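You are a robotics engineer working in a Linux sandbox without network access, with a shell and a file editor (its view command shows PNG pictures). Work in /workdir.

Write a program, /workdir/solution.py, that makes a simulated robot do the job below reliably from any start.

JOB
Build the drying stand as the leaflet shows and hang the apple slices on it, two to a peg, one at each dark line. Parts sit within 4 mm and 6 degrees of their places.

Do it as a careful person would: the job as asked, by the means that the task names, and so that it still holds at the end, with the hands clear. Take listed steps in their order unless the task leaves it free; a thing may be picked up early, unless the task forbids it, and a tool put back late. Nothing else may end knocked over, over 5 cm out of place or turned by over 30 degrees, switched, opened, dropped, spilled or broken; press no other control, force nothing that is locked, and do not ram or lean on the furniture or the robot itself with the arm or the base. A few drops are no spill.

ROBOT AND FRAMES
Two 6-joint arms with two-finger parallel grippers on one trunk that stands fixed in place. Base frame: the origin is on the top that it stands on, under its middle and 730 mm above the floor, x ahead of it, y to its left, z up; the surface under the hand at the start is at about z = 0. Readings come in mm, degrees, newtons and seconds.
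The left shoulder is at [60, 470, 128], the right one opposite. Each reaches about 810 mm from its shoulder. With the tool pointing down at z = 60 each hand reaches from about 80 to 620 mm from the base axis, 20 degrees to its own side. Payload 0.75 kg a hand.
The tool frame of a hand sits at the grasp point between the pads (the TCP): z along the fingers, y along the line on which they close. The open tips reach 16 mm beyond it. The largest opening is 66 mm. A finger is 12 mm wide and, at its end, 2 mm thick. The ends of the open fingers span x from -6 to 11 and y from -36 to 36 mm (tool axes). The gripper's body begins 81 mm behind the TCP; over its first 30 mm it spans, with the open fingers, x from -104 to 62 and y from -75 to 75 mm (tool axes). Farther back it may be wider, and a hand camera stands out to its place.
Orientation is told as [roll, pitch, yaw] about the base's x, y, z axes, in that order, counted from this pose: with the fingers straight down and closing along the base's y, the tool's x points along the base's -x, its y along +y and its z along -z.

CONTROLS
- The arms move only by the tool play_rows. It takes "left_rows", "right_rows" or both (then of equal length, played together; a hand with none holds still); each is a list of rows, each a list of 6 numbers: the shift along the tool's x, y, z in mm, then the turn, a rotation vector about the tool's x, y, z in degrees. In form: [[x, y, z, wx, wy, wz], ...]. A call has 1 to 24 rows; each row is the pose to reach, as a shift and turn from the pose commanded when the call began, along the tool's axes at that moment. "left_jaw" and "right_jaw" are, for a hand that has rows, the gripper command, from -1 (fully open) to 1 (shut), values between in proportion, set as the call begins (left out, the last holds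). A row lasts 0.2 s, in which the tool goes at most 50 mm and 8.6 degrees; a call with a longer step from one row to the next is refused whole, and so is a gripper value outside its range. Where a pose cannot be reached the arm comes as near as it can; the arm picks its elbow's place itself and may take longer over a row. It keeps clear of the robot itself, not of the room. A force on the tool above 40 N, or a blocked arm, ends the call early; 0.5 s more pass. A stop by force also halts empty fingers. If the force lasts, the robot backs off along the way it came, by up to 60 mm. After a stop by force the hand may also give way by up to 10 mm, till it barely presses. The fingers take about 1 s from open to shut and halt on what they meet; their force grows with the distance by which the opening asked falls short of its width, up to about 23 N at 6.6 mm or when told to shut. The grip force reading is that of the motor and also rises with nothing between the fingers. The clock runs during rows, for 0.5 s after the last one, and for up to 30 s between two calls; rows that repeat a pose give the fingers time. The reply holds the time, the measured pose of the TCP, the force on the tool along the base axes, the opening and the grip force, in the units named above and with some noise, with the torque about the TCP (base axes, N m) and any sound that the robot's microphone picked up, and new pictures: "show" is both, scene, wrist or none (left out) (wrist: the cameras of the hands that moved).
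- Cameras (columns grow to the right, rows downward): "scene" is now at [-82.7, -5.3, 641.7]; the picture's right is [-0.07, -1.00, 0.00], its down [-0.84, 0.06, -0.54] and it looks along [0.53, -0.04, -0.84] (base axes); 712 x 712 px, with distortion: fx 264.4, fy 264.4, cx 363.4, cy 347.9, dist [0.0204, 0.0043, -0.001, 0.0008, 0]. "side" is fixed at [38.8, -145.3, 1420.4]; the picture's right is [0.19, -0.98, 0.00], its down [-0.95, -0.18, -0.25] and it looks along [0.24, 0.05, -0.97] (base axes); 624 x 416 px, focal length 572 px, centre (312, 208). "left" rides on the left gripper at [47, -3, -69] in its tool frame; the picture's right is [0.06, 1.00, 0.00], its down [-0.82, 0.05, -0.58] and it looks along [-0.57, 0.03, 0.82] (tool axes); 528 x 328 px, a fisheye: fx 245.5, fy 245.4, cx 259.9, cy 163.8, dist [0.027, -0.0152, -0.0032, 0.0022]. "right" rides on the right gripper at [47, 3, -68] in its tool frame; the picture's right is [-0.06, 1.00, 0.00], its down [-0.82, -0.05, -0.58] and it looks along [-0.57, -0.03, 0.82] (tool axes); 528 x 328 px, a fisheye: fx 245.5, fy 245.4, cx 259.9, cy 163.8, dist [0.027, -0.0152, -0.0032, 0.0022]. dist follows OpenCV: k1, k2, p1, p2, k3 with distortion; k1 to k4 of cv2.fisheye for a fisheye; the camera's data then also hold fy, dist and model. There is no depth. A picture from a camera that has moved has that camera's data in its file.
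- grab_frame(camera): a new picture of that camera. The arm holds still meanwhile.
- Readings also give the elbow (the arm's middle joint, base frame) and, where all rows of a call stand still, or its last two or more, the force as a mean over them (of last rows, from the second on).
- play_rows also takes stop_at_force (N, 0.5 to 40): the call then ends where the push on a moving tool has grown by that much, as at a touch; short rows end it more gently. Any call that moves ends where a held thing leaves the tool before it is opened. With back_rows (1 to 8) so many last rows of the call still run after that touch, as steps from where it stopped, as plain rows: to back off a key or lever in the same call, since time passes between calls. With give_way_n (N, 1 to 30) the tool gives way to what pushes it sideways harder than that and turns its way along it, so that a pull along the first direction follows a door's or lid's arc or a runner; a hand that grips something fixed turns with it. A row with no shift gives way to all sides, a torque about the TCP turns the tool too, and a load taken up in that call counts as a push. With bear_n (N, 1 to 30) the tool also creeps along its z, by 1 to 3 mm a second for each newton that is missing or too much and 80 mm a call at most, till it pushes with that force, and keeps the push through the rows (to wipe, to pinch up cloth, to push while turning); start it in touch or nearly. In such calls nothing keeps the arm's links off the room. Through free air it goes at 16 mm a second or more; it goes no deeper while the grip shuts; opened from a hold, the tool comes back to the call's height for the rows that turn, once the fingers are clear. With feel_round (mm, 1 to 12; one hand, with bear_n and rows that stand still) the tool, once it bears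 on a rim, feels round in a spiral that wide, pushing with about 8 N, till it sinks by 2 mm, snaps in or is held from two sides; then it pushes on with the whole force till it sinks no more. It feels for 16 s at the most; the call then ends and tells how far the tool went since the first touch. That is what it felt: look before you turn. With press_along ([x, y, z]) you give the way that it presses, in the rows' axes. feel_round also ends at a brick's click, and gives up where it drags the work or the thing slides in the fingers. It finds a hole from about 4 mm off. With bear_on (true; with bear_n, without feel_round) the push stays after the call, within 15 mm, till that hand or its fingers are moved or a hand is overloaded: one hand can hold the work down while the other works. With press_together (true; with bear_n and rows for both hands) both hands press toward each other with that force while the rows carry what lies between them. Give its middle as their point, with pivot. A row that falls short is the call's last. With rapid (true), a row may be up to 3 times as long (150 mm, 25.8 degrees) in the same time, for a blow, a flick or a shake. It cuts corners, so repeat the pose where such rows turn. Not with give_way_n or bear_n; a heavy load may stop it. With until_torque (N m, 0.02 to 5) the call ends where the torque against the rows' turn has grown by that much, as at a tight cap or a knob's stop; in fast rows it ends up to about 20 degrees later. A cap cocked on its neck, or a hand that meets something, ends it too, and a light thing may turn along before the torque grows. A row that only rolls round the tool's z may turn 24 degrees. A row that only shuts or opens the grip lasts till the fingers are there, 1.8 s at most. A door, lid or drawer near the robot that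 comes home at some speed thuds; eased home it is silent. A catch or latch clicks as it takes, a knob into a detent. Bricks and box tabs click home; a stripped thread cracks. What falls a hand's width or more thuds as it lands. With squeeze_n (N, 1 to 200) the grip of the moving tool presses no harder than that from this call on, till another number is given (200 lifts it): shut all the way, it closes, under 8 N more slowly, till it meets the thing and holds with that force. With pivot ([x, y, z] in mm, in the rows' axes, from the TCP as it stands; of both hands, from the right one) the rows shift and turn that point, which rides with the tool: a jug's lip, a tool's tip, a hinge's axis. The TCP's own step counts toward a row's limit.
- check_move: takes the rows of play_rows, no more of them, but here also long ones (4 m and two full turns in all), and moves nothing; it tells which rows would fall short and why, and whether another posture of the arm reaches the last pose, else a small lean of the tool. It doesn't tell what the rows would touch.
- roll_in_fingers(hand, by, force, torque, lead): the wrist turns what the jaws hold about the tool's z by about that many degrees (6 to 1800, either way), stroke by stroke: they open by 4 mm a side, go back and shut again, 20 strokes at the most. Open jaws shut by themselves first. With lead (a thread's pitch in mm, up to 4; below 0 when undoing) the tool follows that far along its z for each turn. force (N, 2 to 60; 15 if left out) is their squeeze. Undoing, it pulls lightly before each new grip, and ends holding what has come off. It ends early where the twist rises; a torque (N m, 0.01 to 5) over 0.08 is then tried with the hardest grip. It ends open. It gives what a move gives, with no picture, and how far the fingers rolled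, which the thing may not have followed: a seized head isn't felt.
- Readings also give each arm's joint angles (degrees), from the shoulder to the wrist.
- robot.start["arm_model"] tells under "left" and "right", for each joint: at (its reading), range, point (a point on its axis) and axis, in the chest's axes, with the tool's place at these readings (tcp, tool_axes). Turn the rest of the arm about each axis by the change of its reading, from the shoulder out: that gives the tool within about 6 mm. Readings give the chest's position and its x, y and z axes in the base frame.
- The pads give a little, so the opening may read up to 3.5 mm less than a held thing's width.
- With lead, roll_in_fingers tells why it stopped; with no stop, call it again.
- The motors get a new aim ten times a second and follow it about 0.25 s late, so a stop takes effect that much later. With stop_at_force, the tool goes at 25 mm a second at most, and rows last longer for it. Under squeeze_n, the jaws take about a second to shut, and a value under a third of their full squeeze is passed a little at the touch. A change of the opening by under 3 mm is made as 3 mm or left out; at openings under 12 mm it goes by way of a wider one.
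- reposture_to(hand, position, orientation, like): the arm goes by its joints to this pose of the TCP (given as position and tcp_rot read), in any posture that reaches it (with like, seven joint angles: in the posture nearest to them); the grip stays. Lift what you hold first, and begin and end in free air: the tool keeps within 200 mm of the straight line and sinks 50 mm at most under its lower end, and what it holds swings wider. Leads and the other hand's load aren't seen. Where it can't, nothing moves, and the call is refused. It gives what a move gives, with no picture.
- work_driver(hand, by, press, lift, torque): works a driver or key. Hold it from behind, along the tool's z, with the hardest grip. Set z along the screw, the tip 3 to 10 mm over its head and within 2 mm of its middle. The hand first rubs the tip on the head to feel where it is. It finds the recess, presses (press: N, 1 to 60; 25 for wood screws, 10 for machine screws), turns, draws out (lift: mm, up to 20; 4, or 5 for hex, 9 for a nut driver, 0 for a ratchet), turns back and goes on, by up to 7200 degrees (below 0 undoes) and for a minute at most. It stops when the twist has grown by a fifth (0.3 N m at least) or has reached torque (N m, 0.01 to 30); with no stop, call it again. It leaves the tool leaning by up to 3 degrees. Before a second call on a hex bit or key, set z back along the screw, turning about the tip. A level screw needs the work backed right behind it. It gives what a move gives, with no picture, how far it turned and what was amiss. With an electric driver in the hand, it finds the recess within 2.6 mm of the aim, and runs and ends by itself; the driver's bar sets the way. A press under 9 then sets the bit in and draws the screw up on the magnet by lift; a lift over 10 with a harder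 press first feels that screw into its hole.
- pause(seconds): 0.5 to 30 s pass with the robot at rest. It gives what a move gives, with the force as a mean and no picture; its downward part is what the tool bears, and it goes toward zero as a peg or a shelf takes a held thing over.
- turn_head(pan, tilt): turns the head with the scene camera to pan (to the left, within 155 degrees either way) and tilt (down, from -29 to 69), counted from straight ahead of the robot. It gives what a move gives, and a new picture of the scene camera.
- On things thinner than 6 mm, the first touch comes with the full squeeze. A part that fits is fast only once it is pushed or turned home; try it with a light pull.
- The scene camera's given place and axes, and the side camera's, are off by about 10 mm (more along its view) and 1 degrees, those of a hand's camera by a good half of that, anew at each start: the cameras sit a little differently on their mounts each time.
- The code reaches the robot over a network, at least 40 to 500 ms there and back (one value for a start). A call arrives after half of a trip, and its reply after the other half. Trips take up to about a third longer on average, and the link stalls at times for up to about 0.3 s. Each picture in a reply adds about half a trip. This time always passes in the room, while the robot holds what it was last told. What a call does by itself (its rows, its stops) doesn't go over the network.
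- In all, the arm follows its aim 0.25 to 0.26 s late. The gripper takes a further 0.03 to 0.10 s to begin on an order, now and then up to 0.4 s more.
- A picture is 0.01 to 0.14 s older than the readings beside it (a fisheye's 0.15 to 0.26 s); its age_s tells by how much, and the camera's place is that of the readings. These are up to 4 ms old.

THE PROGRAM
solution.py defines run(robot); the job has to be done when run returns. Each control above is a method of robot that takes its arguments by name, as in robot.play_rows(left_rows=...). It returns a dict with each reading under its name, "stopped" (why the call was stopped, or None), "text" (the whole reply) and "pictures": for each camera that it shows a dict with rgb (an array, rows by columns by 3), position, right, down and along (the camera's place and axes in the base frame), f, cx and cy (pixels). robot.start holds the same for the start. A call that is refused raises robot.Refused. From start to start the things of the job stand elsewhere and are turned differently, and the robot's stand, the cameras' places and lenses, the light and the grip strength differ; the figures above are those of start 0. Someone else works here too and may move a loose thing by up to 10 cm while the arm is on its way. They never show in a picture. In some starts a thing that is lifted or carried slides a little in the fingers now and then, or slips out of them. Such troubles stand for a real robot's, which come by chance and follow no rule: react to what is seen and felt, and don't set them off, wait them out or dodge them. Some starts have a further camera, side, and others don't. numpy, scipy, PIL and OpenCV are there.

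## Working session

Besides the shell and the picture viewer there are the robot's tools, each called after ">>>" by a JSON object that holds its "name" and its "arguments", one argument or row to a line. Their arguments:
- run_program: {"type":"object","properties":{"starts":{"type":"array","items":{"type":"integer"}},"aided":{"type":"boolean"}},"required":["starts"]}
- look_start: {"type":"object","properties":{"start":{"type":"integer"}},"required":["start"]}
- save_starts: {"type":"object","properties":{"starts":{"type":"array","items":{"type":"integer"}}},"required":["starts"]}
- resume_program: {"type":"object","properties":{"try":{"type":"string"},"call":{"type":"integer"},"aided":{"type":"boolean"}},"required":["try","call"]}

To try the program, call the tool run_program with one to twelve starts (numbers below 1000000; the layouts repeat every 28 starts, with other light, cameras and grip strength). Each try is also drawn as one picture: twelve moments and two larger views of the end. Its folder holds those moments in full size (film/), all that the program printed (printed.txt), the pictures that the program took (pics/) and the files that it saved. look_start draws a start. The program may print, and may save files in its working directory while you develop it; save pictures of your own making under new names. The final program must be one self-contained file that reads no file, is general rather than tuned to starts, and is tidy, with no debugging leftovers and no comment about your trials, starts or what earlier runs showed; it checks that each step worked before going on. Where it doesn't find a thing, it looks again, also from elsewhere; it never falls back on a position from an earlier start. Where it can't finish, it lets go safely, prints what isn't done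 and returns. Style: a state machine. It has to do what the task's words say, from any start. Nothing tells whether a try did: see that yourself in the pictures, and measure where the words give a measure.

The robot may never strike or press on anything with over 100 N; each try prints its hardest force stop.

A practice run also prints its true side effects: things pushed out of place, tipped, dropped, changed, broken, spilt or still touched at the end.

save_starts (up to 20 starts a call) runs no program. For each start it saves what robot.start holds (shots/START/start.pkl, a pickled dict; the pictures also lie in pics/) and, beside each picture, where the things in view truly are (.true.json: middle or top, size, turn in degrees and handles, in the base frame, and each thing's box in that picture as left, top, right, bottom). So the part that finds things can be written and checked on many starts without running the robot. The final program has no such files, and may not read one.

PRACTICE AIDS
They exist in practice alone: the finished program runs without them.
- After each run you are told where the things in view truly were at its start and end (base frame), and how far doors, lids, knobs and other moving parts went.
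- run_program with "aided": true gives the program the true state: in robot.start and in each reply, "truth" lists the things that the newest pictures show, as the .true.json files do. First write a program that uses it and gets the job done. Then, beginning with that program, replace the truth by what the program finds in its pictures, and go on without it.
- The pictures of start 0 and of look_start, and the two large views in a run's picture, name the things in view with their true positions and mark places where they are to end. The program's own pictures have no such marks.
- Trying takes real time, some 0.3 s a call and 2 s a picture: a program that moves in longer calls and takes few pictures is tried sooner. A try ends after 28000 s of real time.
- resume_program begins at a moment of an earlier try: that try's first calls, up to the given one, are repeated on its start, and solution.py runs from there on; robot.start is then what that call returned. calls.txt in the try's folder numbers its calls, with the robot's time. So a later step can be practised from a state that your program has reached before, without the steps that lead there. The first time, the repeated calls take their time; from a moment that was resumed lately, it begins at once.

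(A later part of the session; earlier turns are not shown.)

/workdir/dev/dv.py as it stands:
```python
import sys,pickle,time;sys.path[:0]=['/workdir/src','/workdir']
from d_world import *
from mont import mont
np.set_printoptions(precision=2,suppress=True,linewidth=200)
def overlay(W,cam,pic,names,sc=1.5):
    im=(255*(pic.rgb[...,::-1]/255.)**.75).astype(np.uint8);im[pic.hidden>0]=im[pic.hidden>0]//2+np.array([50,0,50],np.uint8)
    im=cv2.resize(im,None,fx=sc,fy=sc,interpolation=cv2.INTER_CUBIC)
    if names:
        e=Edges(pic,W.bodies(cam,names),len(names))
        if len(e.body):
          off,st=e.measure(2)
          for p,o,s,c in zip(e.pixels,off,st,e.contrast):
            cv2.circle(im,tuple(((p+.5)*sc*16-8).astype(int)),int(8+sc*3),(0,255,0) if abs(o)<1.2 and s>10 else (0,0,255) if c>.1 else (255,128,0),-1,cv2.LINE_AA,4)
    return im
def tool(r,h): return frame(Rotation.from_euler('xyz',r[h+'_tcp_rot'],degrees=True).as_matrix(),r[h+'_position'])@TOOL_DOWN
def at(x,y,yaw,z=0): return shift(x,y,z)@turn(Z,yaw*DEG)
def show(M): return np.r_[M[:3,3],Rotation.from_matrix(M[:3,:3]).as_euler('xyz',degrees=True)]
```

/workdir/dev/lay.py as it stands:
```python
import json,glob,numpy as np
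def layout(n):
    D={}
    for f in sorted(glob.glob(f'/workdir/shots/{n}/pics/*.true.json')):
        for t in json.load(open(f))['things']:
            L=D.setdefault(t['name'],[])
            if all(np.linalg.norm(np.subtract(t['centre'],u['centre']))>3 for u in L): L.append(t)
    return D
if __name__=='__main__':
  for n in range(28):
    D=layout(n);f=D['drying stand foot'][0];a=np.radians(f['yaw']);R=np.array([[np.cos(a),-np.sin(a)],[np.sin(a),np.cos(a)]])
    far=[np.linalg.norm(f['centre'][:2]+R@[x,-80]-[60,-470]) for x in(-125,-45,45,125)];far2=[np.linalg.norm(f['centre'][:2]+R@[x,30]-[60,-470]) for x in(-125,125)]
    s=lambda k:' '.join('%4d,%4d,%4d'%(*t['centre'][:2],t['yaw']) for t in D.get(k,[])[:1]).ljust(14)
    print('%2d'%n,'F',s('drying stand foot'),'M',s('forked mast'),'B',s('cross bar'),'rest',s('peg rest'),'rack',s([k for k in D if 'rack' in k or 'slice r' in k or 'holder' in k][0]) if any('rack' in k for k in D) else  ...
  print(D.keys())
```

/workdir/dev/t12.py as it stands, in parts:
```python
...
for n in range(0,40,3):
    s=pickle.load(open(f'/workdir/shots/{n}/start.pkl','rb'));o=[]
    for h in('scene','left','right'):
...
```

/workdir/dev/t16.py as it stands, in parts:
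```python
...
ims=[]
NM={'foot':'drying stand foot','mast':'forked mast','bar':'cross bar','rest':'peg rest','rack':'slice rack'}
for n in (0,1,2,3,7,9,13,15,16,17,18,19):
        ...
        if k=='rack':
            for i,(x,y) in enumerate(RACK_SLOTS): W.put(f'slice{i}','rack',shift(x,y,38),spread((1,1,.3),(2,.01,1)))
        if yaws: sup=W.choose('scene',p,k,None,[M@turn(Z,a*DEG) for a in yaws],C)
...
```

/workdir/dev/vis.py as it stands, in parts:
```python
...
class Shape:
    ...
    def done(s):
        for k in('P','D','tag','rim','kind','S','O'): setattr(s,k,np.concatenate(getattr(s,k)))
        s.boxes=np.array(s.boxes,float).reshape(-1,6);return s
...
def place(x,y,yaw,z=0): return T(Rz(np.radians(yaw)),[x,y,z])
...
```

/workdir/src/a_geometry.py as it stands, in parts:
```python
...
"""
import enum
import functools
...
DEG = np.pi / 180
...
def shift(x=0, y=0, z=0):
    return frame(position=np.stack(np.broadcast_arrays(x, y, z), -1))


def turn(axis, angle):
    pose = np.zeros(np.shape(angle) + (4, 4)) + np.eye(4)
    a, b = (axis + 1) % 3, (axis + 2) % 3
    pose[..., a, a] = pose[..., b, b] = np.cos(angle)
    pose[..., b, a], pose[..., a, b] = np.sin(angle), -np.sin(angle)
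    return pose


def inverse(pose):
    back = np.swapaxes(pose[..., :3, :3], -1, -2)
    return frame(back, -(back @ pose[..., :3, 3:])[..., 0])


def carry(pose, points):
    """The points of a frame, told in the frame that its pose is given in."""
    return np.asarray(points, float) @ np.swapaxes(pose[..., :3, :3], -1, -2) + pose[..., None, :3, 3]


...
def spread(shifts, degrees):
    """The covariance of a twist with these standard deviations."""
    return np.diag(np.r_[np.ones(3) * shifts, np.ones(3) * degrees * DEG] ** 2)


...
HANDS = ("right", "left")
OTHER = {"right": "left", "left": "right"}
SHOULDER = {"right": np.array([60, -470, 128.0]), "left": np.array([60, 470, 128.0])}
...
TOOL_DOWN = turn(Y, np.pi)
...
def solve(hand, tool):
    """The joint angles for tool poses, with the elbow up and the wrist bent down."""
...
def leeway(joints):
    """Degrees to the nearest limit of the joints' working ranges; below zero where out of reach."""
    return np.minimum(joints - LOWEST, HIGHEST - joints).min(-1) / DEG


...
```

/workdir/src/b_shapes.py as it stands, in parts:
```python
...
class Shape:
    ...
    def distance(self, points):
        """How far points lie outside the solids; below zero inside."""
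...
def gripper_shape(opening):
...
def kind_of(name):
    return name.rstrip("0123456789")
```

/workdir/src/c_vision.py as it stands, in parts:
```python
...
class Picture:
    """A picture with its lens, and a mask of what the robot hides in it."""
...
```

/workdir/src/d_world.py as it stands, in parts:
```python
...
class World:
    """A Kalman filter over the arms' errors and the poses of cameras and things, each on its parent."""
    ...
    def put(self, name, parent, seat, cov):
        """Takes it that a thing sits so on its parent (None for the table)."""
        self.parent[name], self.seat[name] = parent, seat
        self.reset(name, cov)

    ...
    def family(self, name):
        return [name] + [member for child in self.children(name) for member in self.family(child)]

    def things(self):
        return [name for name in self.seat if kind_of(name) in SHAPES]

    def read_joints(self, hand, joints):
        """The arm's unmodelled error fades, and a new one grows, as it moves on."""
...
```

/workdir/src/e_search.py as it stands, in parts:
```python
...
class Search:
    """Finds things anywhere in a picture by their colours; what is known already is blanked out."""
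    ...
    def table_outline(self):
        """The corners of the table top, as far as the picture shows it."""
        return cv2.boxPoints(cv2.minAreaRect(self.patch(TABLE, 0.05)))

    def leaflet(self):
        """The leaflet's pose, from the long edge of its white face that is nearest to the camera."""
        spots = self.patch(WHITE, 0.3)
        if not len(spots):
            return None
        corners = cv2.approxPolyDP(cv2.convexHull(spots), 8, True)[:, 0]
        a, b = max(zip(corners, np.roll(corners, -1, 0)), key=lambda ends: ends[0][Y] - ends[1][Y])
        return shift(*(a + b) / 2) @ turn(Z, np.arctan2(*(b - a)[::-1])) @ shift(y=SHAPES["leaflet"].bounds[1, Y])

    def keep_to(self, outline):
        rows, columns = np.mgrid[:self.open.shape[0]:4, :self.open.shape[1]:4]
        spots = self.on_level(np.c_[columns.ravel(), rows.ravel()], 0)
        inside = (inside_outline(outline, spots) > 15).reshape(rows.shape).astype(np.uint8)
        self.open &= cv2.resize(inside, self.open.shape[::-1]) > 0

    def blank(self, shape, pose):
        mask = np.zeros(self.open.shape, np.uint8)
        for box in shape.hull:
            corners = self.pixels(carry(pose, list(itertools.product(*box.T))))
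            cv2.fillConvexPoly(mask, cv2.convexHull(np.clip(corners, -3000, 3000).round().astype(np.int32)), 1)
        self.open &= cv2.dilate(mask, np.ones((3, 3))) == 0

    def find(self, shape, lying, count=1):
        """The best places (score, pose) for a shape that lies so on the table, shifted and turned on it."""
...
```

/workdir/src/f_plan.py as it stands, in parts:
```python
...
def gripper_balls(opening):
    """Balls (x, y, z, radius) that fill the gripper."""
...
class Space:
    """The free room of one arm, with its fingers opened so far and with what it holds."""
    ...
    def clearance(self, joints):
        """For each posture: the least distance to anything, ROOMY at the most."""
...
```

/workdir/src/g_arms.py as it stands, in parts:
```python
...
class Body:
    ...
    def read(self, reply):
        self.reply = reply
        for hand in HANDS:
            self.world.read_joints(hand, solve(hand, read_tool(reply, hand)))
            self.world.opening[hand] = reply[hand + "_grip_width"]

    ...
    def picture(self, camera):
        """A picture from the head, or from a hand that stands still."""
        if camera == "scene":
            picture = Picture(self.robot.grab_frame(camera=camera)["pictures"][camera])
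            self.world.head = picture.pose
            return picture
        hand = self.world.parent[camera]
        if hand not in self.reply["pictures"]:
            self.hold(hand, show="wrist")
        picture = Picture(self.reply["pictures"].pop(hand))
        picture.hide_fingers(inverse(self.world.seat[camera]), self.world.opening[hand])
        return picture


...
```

```bash
cd /workdir; sed -i 's/^import enum$/import collections\nimport enum/' src/a_geometry.py
cat > src/h_grips.py <<'E'
from g_arms import *

# ---------------------------------------------------------------- places, grips and the choice between them

HANG = CORE_RADIUS - PEG_RADIUS
UP, FRONT = np.array([0, 0, 1.0]), np.array([0, -1.0, 0])
HALF_TURNS = turn(Z, np.array([0, np.pi]))
ROLLS = turn(Y, np.arange(0, 360, 15) * DEG)
SYMMETRIES = {"foot": HALF_TURNS[:1], "mast": HALF_TURNS, "bar": np.r_[HALF_TURNS, HALF_TURNS @ turn(X, np.pi)],
              "peg": ROLLS, "slice": np.r_[ROLLS, ROLLS @ HALF_TURNS[1]]}

# A part goes to its seat on the place named "on"; it meets that part "depth" before, coming from the side "out".
Place = collections.namedtuple("Place", "kind step on seat out depth")
PLACES = {"socket": Place("mast", 0, "ground", shift(0, SOCKET_Y, BOARD_TOP), UP, SOCKET_TOP - BOARD_TOP),
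          "fork": Place("bar", 1, "socket", shift(z=FORK_FLOOR + 15), UP, MAST_HEIGHT - FORK_FLOOR)}
for hole, hole_x in enumerate(HOLES, 1):
    PLACES[f"hole {hole}"] = Place("peg", 2, "fork", shift(hole_x, -12), FRONT, TENON)
    for step_number, row, line in zip((3, 4), ("inner", "outer"), DARK_LINES):
        PLACES[f"{row} line of peg {hole}"] = Place("slice", step_number, f"hole {hole}", shift(0, -line, -HANG), FRONT,
                                                    PEG_LENGTH - line + SLICE_HALF)

# The tool's pose on a part, the part's width there, the opening to come with, and whether it leaves the joint free.
Grip = collections.namedtuple("Grip", "pose width opening cost fits")


def make_grip(point, side, lean, short, width, opening, cost, fits=True):
    """From above, turned by side and leant about the closing line; the TCP stays short of the point."""
    pose = shift(*point) @ turn(Z, side * DEG) @ TOOL_DOWN @ turn(Y, lean * DEG) @ shift(z=-short)
    return Grip(pose, width, opening, cost, fits)


GRIPS = {
    "mast": [make_grip((0, 0, 124), 0, lean, 8, 36, 62, cost)
             for lean, cost in ((-15, 0.5), (0, 0), (15, 1), (45, 2), (60, 2), (75, 2))]
    + [make_grip((0, 0, height), side, lean, 8, width, 62, 3)
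       for height in (70, 95) for side, width in ((0, 36), (90, 24)) for lean in (-90, -60, 45, 60, 75, 90)],
    "bar": [make_grip((x, 0, 2), 0, lean, 8, 24, 52, abs(lean) / 30 + (x < 0) * 2)
            for x in (30, -30) for lean in (-45, -30, -15, 0, 15, 30, 45)],
    "peg": [make_grip((0, y, 0), side, lean, short, 11, 28, abs(lean) / 30 + (side > 0) + short / 4, y > -50)
            for y in (-28, -92) for side in (-90, 90) for lean in (-60, -45, -30, -15, 0, 15, 30, 45, 60) for short in (6, 12)],
    "slice": [make_grip((0, 0, 21), 0, lean, 9, 8, 24, abs(lean) / 15) for lean in (-30, 0, 30)]
    + [make_grip((0, 0, 21), 0, 0, 0, 20, 30, 5, False)._replace(
        pose=shift(z=21.2) @ turn(X, np.pi / 2) @ shift(z=-13))]}

Plan = collections.namedtuple("Plan", "cost hand grip copy taker taker_grip")


def rate(space, tools, needs):
    """The cost of each row of tool poses, whose columns need these clearances; infinite where it can't be done."""
    joints = solve(space.hand, tools)
    room = leeway(joints).min(1)
    costs = np.where(room > 0, (np.maximum(25 - room, 0) / 8) ** 2 + (tools[:, 0, Z, Z] + 1), np.inf)
    for column, need in enumerate(needs):
        alive = np.isfinite(costs)
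        spare = space.clearance(joints[alive, column]) - need
        costs[alive] += np.where(spare > 0, (np.maximum(4 - spare, 0) / 3) ** 2, np.inf)
    return costs


def rate_grips(world, hand, name, grips, pose, beside):
    """The costs, by grip and symmetric copy, of holding a part at a pose, backing off it, and moving it by beside."""
    copies = SYMMETRIES[kind_of(name)]
    costs = np.full((len(grips), len(copies)), np.inf)
    for opening in {grip.opening for grip in grips}:
        chosen = [i for i, grip in enumerate(grips) if grip.opening == opening]
        tools = (pose @ copies @ np.array([grips[i].pose for i in chosen])[:, None]).reshape(-1, 4, 4)
        tools = np.stack([tools, tools @ shift(z=-25), tools @ shift(z=-60), shift(*beside) @ tools], 1)
        space = Space(world, hand, opening, world.family(name), other_arm=False)
        costs[chosen] = rate(space, tools, (0.5, 1, 3, 1)).reshape(len(chosen), -1)
    return costs


def rate_places(world, hand, name, grips, place, base):
    beside = (base @ place.seat)[:3, :3] @ place.out * (place.depth + 25)
    return (rate_grips(world, hand, name, grips, base @ place.seat, beside)
            + np.array([0 if grip.fits else np.inf for grip in grips])[:, None])


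@functools.lru_cache(None)
def grip_pairs(kind):
    """For a giver's grip, a taker's grip and its symmetric copy: how far apart the two grippers stay."""
    return np.array([apart(grip.pose, grip.opening, kind) for grip in GRIPS[kind]])


def apart(giver, opening, kind):
    body, distances = gripper_shape(opening), []
    for grip in GRIPS[kind]:
        balls = gripper_balls(grip.opening)
        tools = inverse(giver) @ SYMMETRIES[kind] @ grip.pose
        distances.append((body.distance(carry(tools, balls[:, :3])) - balls[:, 3]).min(-1))
    return np.array(distances)


def crowding(distance):
    return np.where(distance > 14, (np.maximum(35 - distance, 0) / 10) ** 2, np.inf)


def plan_carrying(world, name, place, base):
    """The best way to bring a part to a place: with one hand, or from one hand to the other."""
    kind, plans = kind_of(name), []
    grips = GRIPS[kind]
    own = np.array([grip.cost for grip in grips])
    takes = {hand: rate_grips(world, hand, name, grips, world.pose(name), 45 * UP) for hand in HANDS}
    puts = {hand: rate_places(world, hand, name, grips, place, base).min(1) + own for hand in HANDS}
    for hand in HANDS:
        take, copy = takes[hand].min(1), takes[hand].argmin(1)
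        best = (take + puts[hand]).argmin()
        plans.append(Plan(take[best] + puts[hand][best], hand, grips[best], copy[best], None, None))
        costs = 8 + (take + own / 2)[:, None] + puts[OTHER[hand]] + crowding(grip_pairs(kind).max(2))
        first, second = np.unravel_index(costs.argmin(), costs.shape)
        plans.append(Plan(costs[first, second], hand, grips[first], copy[first], OTHER[hand], grips[second]))
    return min(plans, key=lambda plan: plan.cost)
E
cat > dev/dry.py <<'E'
from dv import *
from h_grips import *
from lay import layout
import os
def lay_world(n):
    f=f'/workdir/dev/cache{n}.pkl'
    if not os.path.exists(f):
        D=layout(n);s=pickle.load(open(f'/workdir/shots/{n}/start.pkl','rb'));p=Picture(s['pictures']['scene']);S=Search(p,p.pose);o=S.table_outline();S.keep_to(o)
        P={k:at(*D[v][0]['centre'][:2],D[v][0]['yaw'],15*(k=='bar')) for k,v in dict(foot='drying stand foot',mast='forked mast',bar='cross bar').items()}
        P['leaflet']=S.leaflet()
        for k in('foot','leaflet','mast','bar'): S.blank(SHAPES[kind_of(k)],P[k])
        for k,v,c in(('rest','peg rest','drying peg'),('rack','slice rack','cored apple slice')):
            if v in D: P[k]=at(*D[v][0]['centre'][:2],D[v][0]['yaw'])
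            else:
                M=S.find(SHAPES[k],np.eye(4))[0][1];y=D[c][0]['yaw'] if c in D else None
                C=np.array([t['centre'] for t in D.get(c,[])]);P[k]=M
                a=min((show(M)[5]+q for q in((0,180,-180) if k=='rest' else range(-270,360,90))),key=lambda a:abs(a+90));P[k]=at(*M[:2,3],a)
        pickle.dump((P,np.sort(o[:,0])[2:].mean()),open(f,'wb'))
    P,wall=pickle.load(open(f,'rb'));W=World();W.wall=wall;C=spread(1,1)
    for k,M in P.items(): W.put(k,None,M,C)
    for i,x in enumerate(REST_SLOTS): W.put(f'peg{i}','rest',shift(x,55,27.4),C)
    for i,(x,y) in enumerate(RACK_SLOTS): W.put(f'slice{i}','rack',shift(x,y,38),C)
    for h in HANDS: W.read_joints(h,solve(h,shift(300,SHOULDER[h][1],320)@TOOL_DOWN));W.opening[h]=66
    return W
if __name__=='__main__':
  for n in map(int,sys.argv[1:]) if sys.argv[1:] else range(28):
    W=lay_world(n);filled={'ground':'foot'};out=[];t=time.time()
    for st in range(5):
        todo=sorted([k for k,p in PLACES.items() if p.step==st],key=lambda k:-np.linalg.norm((W.pose(filled[PLACES[k].on])@PLACES[k].seat)[:3,3]-SHOULDER['right']))
        for k in todo:
            p=PLACES[k];names=[m for m in W.things() if kind_of(m)==p.kind and m not in filled.values()]
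            names.sort(key=lambda m:np.linalg.norm(W.pose(m)[:3,3]-SHOULDER['right']))
            m=names[0];pl=plan_carrying(W,m,p,W.pose(filled[p.on]))
            out.append('%s%s%.0f'%(pl.hand[0].upper(),'>' if pl.taker else '',pl.cost));W.put(m,filled[p.on],p.seat,spread(1,1));filled[k]=m
        out.append('|')
    print('%2d'%n,show(W.pose('foot'))[[0,1,5]].round(),'%.0f'%W.wall,*out,'%.0fs'%(time.time()-t))
E
cd dev; python dry.py
```

```text
 0 [ 497. -120.  180.] 801 L>14 | R1 | Rinf R9 R7 L6 | Rinf R1 R0 R0 | Rinf R1 R0 R0 | 15s
 1 [ 461. -122.  -97.] 808 R3 | R1 | L6 L6 Rinf Rinf | R0 R0 R0 R0 | R0 R0 R0 R0 | 2s
 2 [ 476. -133. -176.] 687 R1 | R1 | R15 R7 R7 L7 | Rinf R0 R0 R0 | Rinf R0 R0 R0 | 2s
 3 [ 479. -190.    3.] 720 R1 | R1 | R8 R11 Rinf Rinf | R1 R0 R0 R0 | R0 R0 R0 R0 | 2s
 4 [ 467. -132.   -2.] 722 R13 | R2 | R6 R6 R6 R9 | R0 R0 R0 R0 | R0 R0 R0 R0 | 2s
 5 [ 413. -188. -179.] 765 R1 | R0 | R13 R12 L8 L7 | R0 R0 R0 R0 | R0 R0 R0 R0 | 2s
 6 [ 444. -126.  -84.] 857 R3 | R1 | L5 L6 Rinf Rinf | R0 R0 R0 R0 | R0 R0 R0 R0 | 2s
 7 [ 392. -165.  166.] 758 R13 | R0 | R7 R7 L7 L6 | R0 R0 R0 R0 | R0 R0 R0 R0 | 2s
 8 [ 533. -207. -167.] 797 R1 | R1 | R10 R11 Rinf Rinf | R1 R0 R0 R0 | R0 R0 R0 R0 | 2s
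 9 [ 455. -136.  -95.] 856 R3 | R1 | L6 L6 Rinf Rinf | R0 R0 R0 R0 | R0 R0 R0 R0 | 2s
10 [441. -90. -94.] 834 R4 | R2 | L5 L6 L15 Rinf | R0 R0 R0 R0 | R0 R0 R0 R0 | 2s
11 [ 423. -174.  179.] 670 R3 | R0 | Rinf R6 L8 L7 | Rinf R0 R0 R0 | Rinf R0 R0 R0 | 2s
12 [ 315. -176.  -88.] 690 R0 | R0 | L6 L6 R7 Rinf | R2 R0 R0 R0 | R0 R0 R0 R0 | 2s
13 [ 353. -129.   86.] 773 L3 | R4 | L5 L12 Rinf Rinf | R0 R0 R0 R0 | R0 R0 R0 R0 | 2s
14 [ 397. -158.  104.] 759 R6 | R0 | L5 L8 Rinf Rinf | R0 R0 R0 R0 | R0 R0 R0 R0 | 2s
15 [ 552. -181. -173.] 842 R1 | R1 | R13 R9 Rinf L14 | Rinf R0 R0 R0 | Rinf R0 R0 R0 | 1s
16 [342. -53.   0.] 628 L3 | L1 | Rinf Rinf Rinf Rinf | R0 R0 R0 R0 | R0 R1 R0 R0 | 2s
17 [ 363. -134.  -96.] 754 L5 | R0 | L5 L6 L12 Rinf | R0 R0 R0 R0 | R0 R0 R0 R0 | 2s
18 [ 460. -133.  -90.] 831 R3 | R1 | L5 L6 R15 Rinf | R0 R0 R0 R0 | R0 R0 R0 R0 | 2s
19 [ 528. -124.   -2.] 756 L>15 | R3 | R8 R6 R7 R9 | Rinf Rinf R0 R0 | Rinf R0 R0 R0 | 2s
20 [ 392. -114.   96.] 809 R0 | R0 | L5 L6 Rinf Rinf | R0 R0 R0 R0 | R0 R0 R0 R0 | 2s
21 [ 441. -151.  -87.] 822 R2 | R1 | L6 L6 Rinf Rinf | R0 R0 R0 R0 | R0 R0 R0 R0 | 2s
22 [ 434. -222.    8.] 732 R3 | R0 | R8 R10 Rinf Rinf | R1 R0 R0 R0 | R0 R0 R0 R0 | 2s
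23 [ 403. -136.   87.] 746 R0 | R2 | L6 Rinf Rinf Rinf | R0 R0 R0 R0 | R0 R0 R0 R0 | 2s
24 [ 429. -169.  174.] 674 R1 | R0 | R11 R11 L7 L6 | Rinf R0 R0 R0 | Rinf R0 R0 R0 | 2s
25 [ 568. -225. -171.] 852 R1 | R2 | Rinf R10 Rinf Rinf | Rinf R0 R0 R0 | Rinf R0 R0 R0 | 2s
26 [ 558. -209. -163.] 836 R1 | R3 | R10 R9 Rinf Rinf | Rinf R0 R0 R0 | Rinf R0 R0 R0 | 2s
27 [307. -44. -90.] 705 L3 | R1 | L5 L5 L5 L7 | R1 R0 R0 R0 | R0 R0 R0 R0 | 2s
```

```bash
cd /workdir; sed -i 's/for y in (-28, -92) for side/for y in (-34, -74) for side/' src/h_grips.py; cd dev; cat > t18.py <<'E'
from dry import *
for n in (11,0,15,19):
    W=lay_world(n);C=spread(1,1)
    W.put('mast','foot',PLACES['socket'].seat,C);W.put('bar','mast',PLACES['fork'].seat,C)
    for i in range(4): W.put(f'peg{i}','bar',PLACES[f'hole {i+1}'].seat,C)
    i=max(range(4),key=lambda i:np.linalg.norm(W.pose(f'peg{i}')[:3,3]-SHOULDER['right']))
    p=PLACES[f'inner line of peg {i+1}'];T=W.pose(f'peg{i}')@p.seat;sp=Space(W,'right',24,[],False)
    print(n,T[:3,3].round(),show(W.pose('leaflet'))[[0,1,5]].round())
    for a in range(-75,76,15):
      for f in (0,1):
        t=T@turn(Y,a*DEG)@HALF_TURNS[f]@GRIPS['slice'][1].pose;ts=np.array([t,t@shift(z=-60),shift(*T[:3,:3]@FRONT*105)@t]);q=solve('right',ts)
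        if leeway(q).min()>-20 and q[0,2]>13*DEG: print('  ',a,f,(q[2]/DEG).round(),leeway(q).round(),sp.clearance(q).round())
E
python t18.py
```

```text
11 [ 548. -183.  149.] [535. 152. -91.]
   15 0 [  42.   56.   11.  -10.  101. -140.] [ 25.  16. -13.] [  3.  33. -18.]
   15 1 [ 42.  56.  11. -10. 101.  40.] [ 27.  16. -13.] [  3.  33. -18.]
   30 0 [  46.   42.   40.  -22.   77. -131.] [35. 35. 16.] [  4.  40. -19.]
   30 1 [ 46.  42.  40. -22.  77.  49.] [43. 47. 16.] [  4.  40. -18.]
   45 0 [  50.   33.   63.  -40.   59. -115.] [34. 40. 33.] [ -4.  36. -13.]
   45 1 [ 50.  33.  63. -40.  59.  65.] [34. 40. 33.] [  5.  35. -13.]
   60 0 [ 54.  31.  77. -65.  51. -91.] [28. 34. 35.] [-29.  -7. -12.]
   60 1 [ 54.  31.  77. -65.  51.  89.] [28. 34. 35.] [ -5.   9. -12.]
   75 0 [ 56.  33.  85. -91.  54. -66.] [36. 42. 33.] [-25. -11. -12.]
   75 1 [ 56.  33.  85. -91.  54. 114.] [36. 42. 33.] [-25. -11. -12.]
0 [ 622. -127.  149.] [639. 146. -92.]
   30 0 [  45.   60.   11.  -21.   87. -138.] [ -7.  -6. -13.] [ 3. 10. -4.]
   30 1 [ 45.  60.  11. -21.  87.  42.] [ -7.  -6. -13.] [ 3. 10. -4.]
   45 0 [  48.   62.   11.  -33.   76. -133.] [ 29.  38. -13.] [-4. 36. -9.]
   45 1 [ 48.  62.  11. -33.  76.  47.] [ 29.  38. -13.] [ 5. 35. -9.]
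   60 0 [  51.   54.   35.  -53.   58. -113.] [30. 34. 11.] [-29.  -7.  -9.]
   60 1 [ 51.  54.  35. -53.  58.  67.] [30. 34. 11.] [-5.  9. -9.]
   75 0 [ 53.  51.  52. -81.  51. -86.] [32. 37. 15.] [-25. -11. -11.]
   75 1 [ 53.  51.  52. -81.  51.  94.] [32. 37. 15.] [-25. -11. -13.]
15 [ 677. -173.  149.] [694. 121. -92.]
   45 0 [  41.   61.   11.  -25.   70. -146.] [ 24.  26. -13.] [-4. 36. -5.]
   45 1 [ 41.  61.  11. -25.  70.  34.] [ 27.  37. -13.] [ 5. 35. -5.]
   60 0 [  43.   46.   50.  -50.   41. -118.] [16. 17. 20.] [-29.  -7.  -7.]
   60 1 [ 43.  46.  50. -50.  41.  62.] [16. 17. 20.] [-5.  9. -7.]
   75 0 [ 44.  44.  64. -89.  36. -80.] [16. 21. 22.] [-25. -11.  -8.]
   75 1 [ 44.  44.  64. -89.  36. 100.] [16. 21. 22.] [-25. -11.  -8.]
19 [ 653. -121.  149.] [612. 110. -97.]
   -75 0 [  34.   27.   95. -108.   37.  123.] [27. 35. 25.] [-25. -11.  -7.]
   -75 1 [  34.   27.   95. -108.   37.  -57.] [27. 35. 25.] [-25. -11.  -8.]
   -60 0 [ 33.  26.  85. -67.  32.  82.] [27. 36. 20.] [-25.  -5.  -0.]
   -60 1 [ 33.  26.  85. -67.  32. -98.] [27. 36. 20.] [-29.  -7.  -4.]
   -45 0 [ 30.  29.  70. -32.  45.  48.] [16. 25. 33.] [-24. -10.  16.]
   -45 1 [  30.   29.   70.  -32.   45. -132.] [16. 25. 33.] [-24. -10.   9.]
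```

```bash
cd /workdir; python - <<'E'
s=open('src/e_search.py').read()
s=s.replace('''        return shift(*(a + b) / 2) @ turn(Z, np.arctan2(*(b - a)[::-1])) @ shift(y=SHAPES["leaflet"].bounds[1, Y])''','''        half = SHAPES["leaflet"].bounds[1]
        return shift(*b) @ turn(Z, np.arctan2(*(b - a)[::-1])) @ shift(-half[X], half[Y])''')
open('src/e_search.py','w').write(s)
E
cd dev; rm cache*.pkl; python t16.py | grep -o "leaf[^]]*]" | tr '\n' ' '; python dry.py
```

```text
leaf 0.00 0.00 [628. 226. -91.] leaf 0.00 0.00 [699. 235. -89.] leaf 0.00 0.00 [539. 241. -95.] leaf 0.00 0.00 [574. 238. -91.] leaf 0.00 0.00 [632. 185. -95.] leaf 0.00 0.00 [704. 179. -92.] leaf 0.00 0.00 [613.  64. -89.] leaf 0.00 0.00 [683. 188. -90.] leaf 0.00 0.00 [485. 399. -97.] leaf 0.00 0.00 [592. 128. -89.] leaf 0.00 0.00 [710.  97. -92.] leaf 0.00 0.00 [638. 230. -95.]  0 [ 497. -120.  180.] 801 L>14 | R1 | Rinf R2 R3 L4 | Rinf R1 R0 R0 | Rinf R1 R0 R0 | 15s
 1 [ 461. -122.  -97.] 808 R3 | R1 | L2 L3 L>13 L>13 | R0 R0 R0 R0 | R0 R0 R0 R0 | 2s
 2 [ 476. -133. -176.] 687 R1 | R1 | R5 R3 R4 L5 | Rinf R0 R0 R0 | Rinf R0 R0 R0 | 2s
 3 [ 479. -190.    3.] 720 R1 | R1 | R5 R8 L>13 L>13 | R1 R0 R0 R0 | R0 R0 R0 R0 | 2s
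 4 [ 467. -132.   -2.] 722 R13 | R2 | R3 R2 R3 L5 | R0 R0 R0 R0 | R0 R0 R0 R0 | 2s
 5 [ 413. -188. -179.] 765 R1 | R0 | R9 R10 L6 L5 | R0 R0 R0 R0 | R0 R0 R0 R0 | 2s
 6 [ 444. -126.  -84.] 857 R3 | R1 | L2 L3 L>14 L>14 | R0 R0 R0 R0 | R0 R0 R0 R0 | 2s
 7 [ 392. -165.  166.] 758 R13 | R0 | R2 R3 L4 L3 | R0 R0 R0 R0 | R0 R0 R0 R0 | 2s
 8 [ 533. -207. -167.] 797 R1 | R1 | R6 R8 L>13 L>13 | R1 R0 R0 R0 | R0 R0 R0 R0 | 2s
 9 [ 455. -136.  -95.] 856 R3 | R1 | L2 L3 L>13 L>13 | R0 R0 R0 R0 | R0 R0 R0 R0 | 2s
10 [441. -90. -94.] 834 R4 | R2 | L2 L2 L10 L>13 | R0 R0 R0 R0 | R0 R0 R0 R0 | 2s
11 [ 423. -174.  179.] 670 R3 | R0 | R3 R3 R4 L4 | Rinf R0 R0 R0 | Rinf R0 R0 R0 | 2s
12 [ 315. -176.  -88.] 690 R0 | R0 | L2 L2 R4 L>13 | R2 R0 R0 R0 | R0 R0 R0 R0 | 2s
13 [ 353. -129.   86.] 773 L3 | R4 | L2 L4 L>13 L>13 | R0 R0 R0 R0 | R0 R0 R0 R0 | 2s
14 [ 397. -158.  104.] 759 R6 | R0 | L2 L4 L>13 L>13 | R0 R0 R0 R0 | R0 R0 R0 R0 | 2s
15 [ 552. -181. -173.] 842 R1 | R1 | R7 R6 L>13 L11 | Rinf R0 R0 R0 | R5 R0 R0 R0 | 2s
16 [342. -53.   0.] 628 L3 | L1 | R11 L7 L4 L5 | R0 R0 R0 R0 | R0 R1 R0 R0 | 2s
17 [ 363. -134.  -96.] 754 L5 | R0 | L2 L2 L8 L>13 | R0 R0 R0 R0 | R0 R0 R0 R0 | 2s
18 [ 460. -133.  -90.] 831 R3 | R1 | L2 L3 R11 L>13 | R0 R0 R0 R0 | R0 R0 R0 R0 | 2s
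19 [ 528. -124.   -2.] 756 L>14 | R3 | R2 R3 R4 R6 | R2 R0 R0 R0 | R0 R0 R0 R0 | 2s
20 [ 392. -114.   96.] 809 R0 | R0 | L2 L4 L>13 L>13 | R0 R0 R0 R0 | R0 R0 R0 R0 | 2s
21 [ 441. -151.  -87.] 822 R2 | R1 | L2 L3 L>13 L>13 | R0 R0 R0 R0 | R0 R0 R0 R0 | 2s
22 [ 434. -222.    8.] 732 R3 | R0 | R5 R7 L>13 L>13 | R1 R0 R0 R0 | R0 R0 R0 R0 | 2s
23 [ 403. -136.   87.] 746 R0 | R2 | L2 L8 L>13 L>13 | R0 R0 R0 R0 | R0 R0 R0 R0 | 2s
24 [ 429. -169.  174.] 674 R1 | R0 | R10 R5 L5 L4 | Rinf R0 R0 R0 | Rinf R0 R0 R0 | 2s
25 [ 568. -225. -171.] 852 R1 | R2 | R9 R7 R12 L>13 | R4 R0 R0 R0 | R4 R0 R0 R0 | 2s
26 [ 558. -209. -163.] 836 R1 | R3 | R4 R6 L>13 L>13 | R1 R0 R0 R0 | R1 R0 R0 R0 | 2s
27 [307. -44. -90.] 705 L3 | R1 | L2 L2 L3 L4 | R1 R0 R0 R0 | R0 R0 R0 R0 | 2s
```

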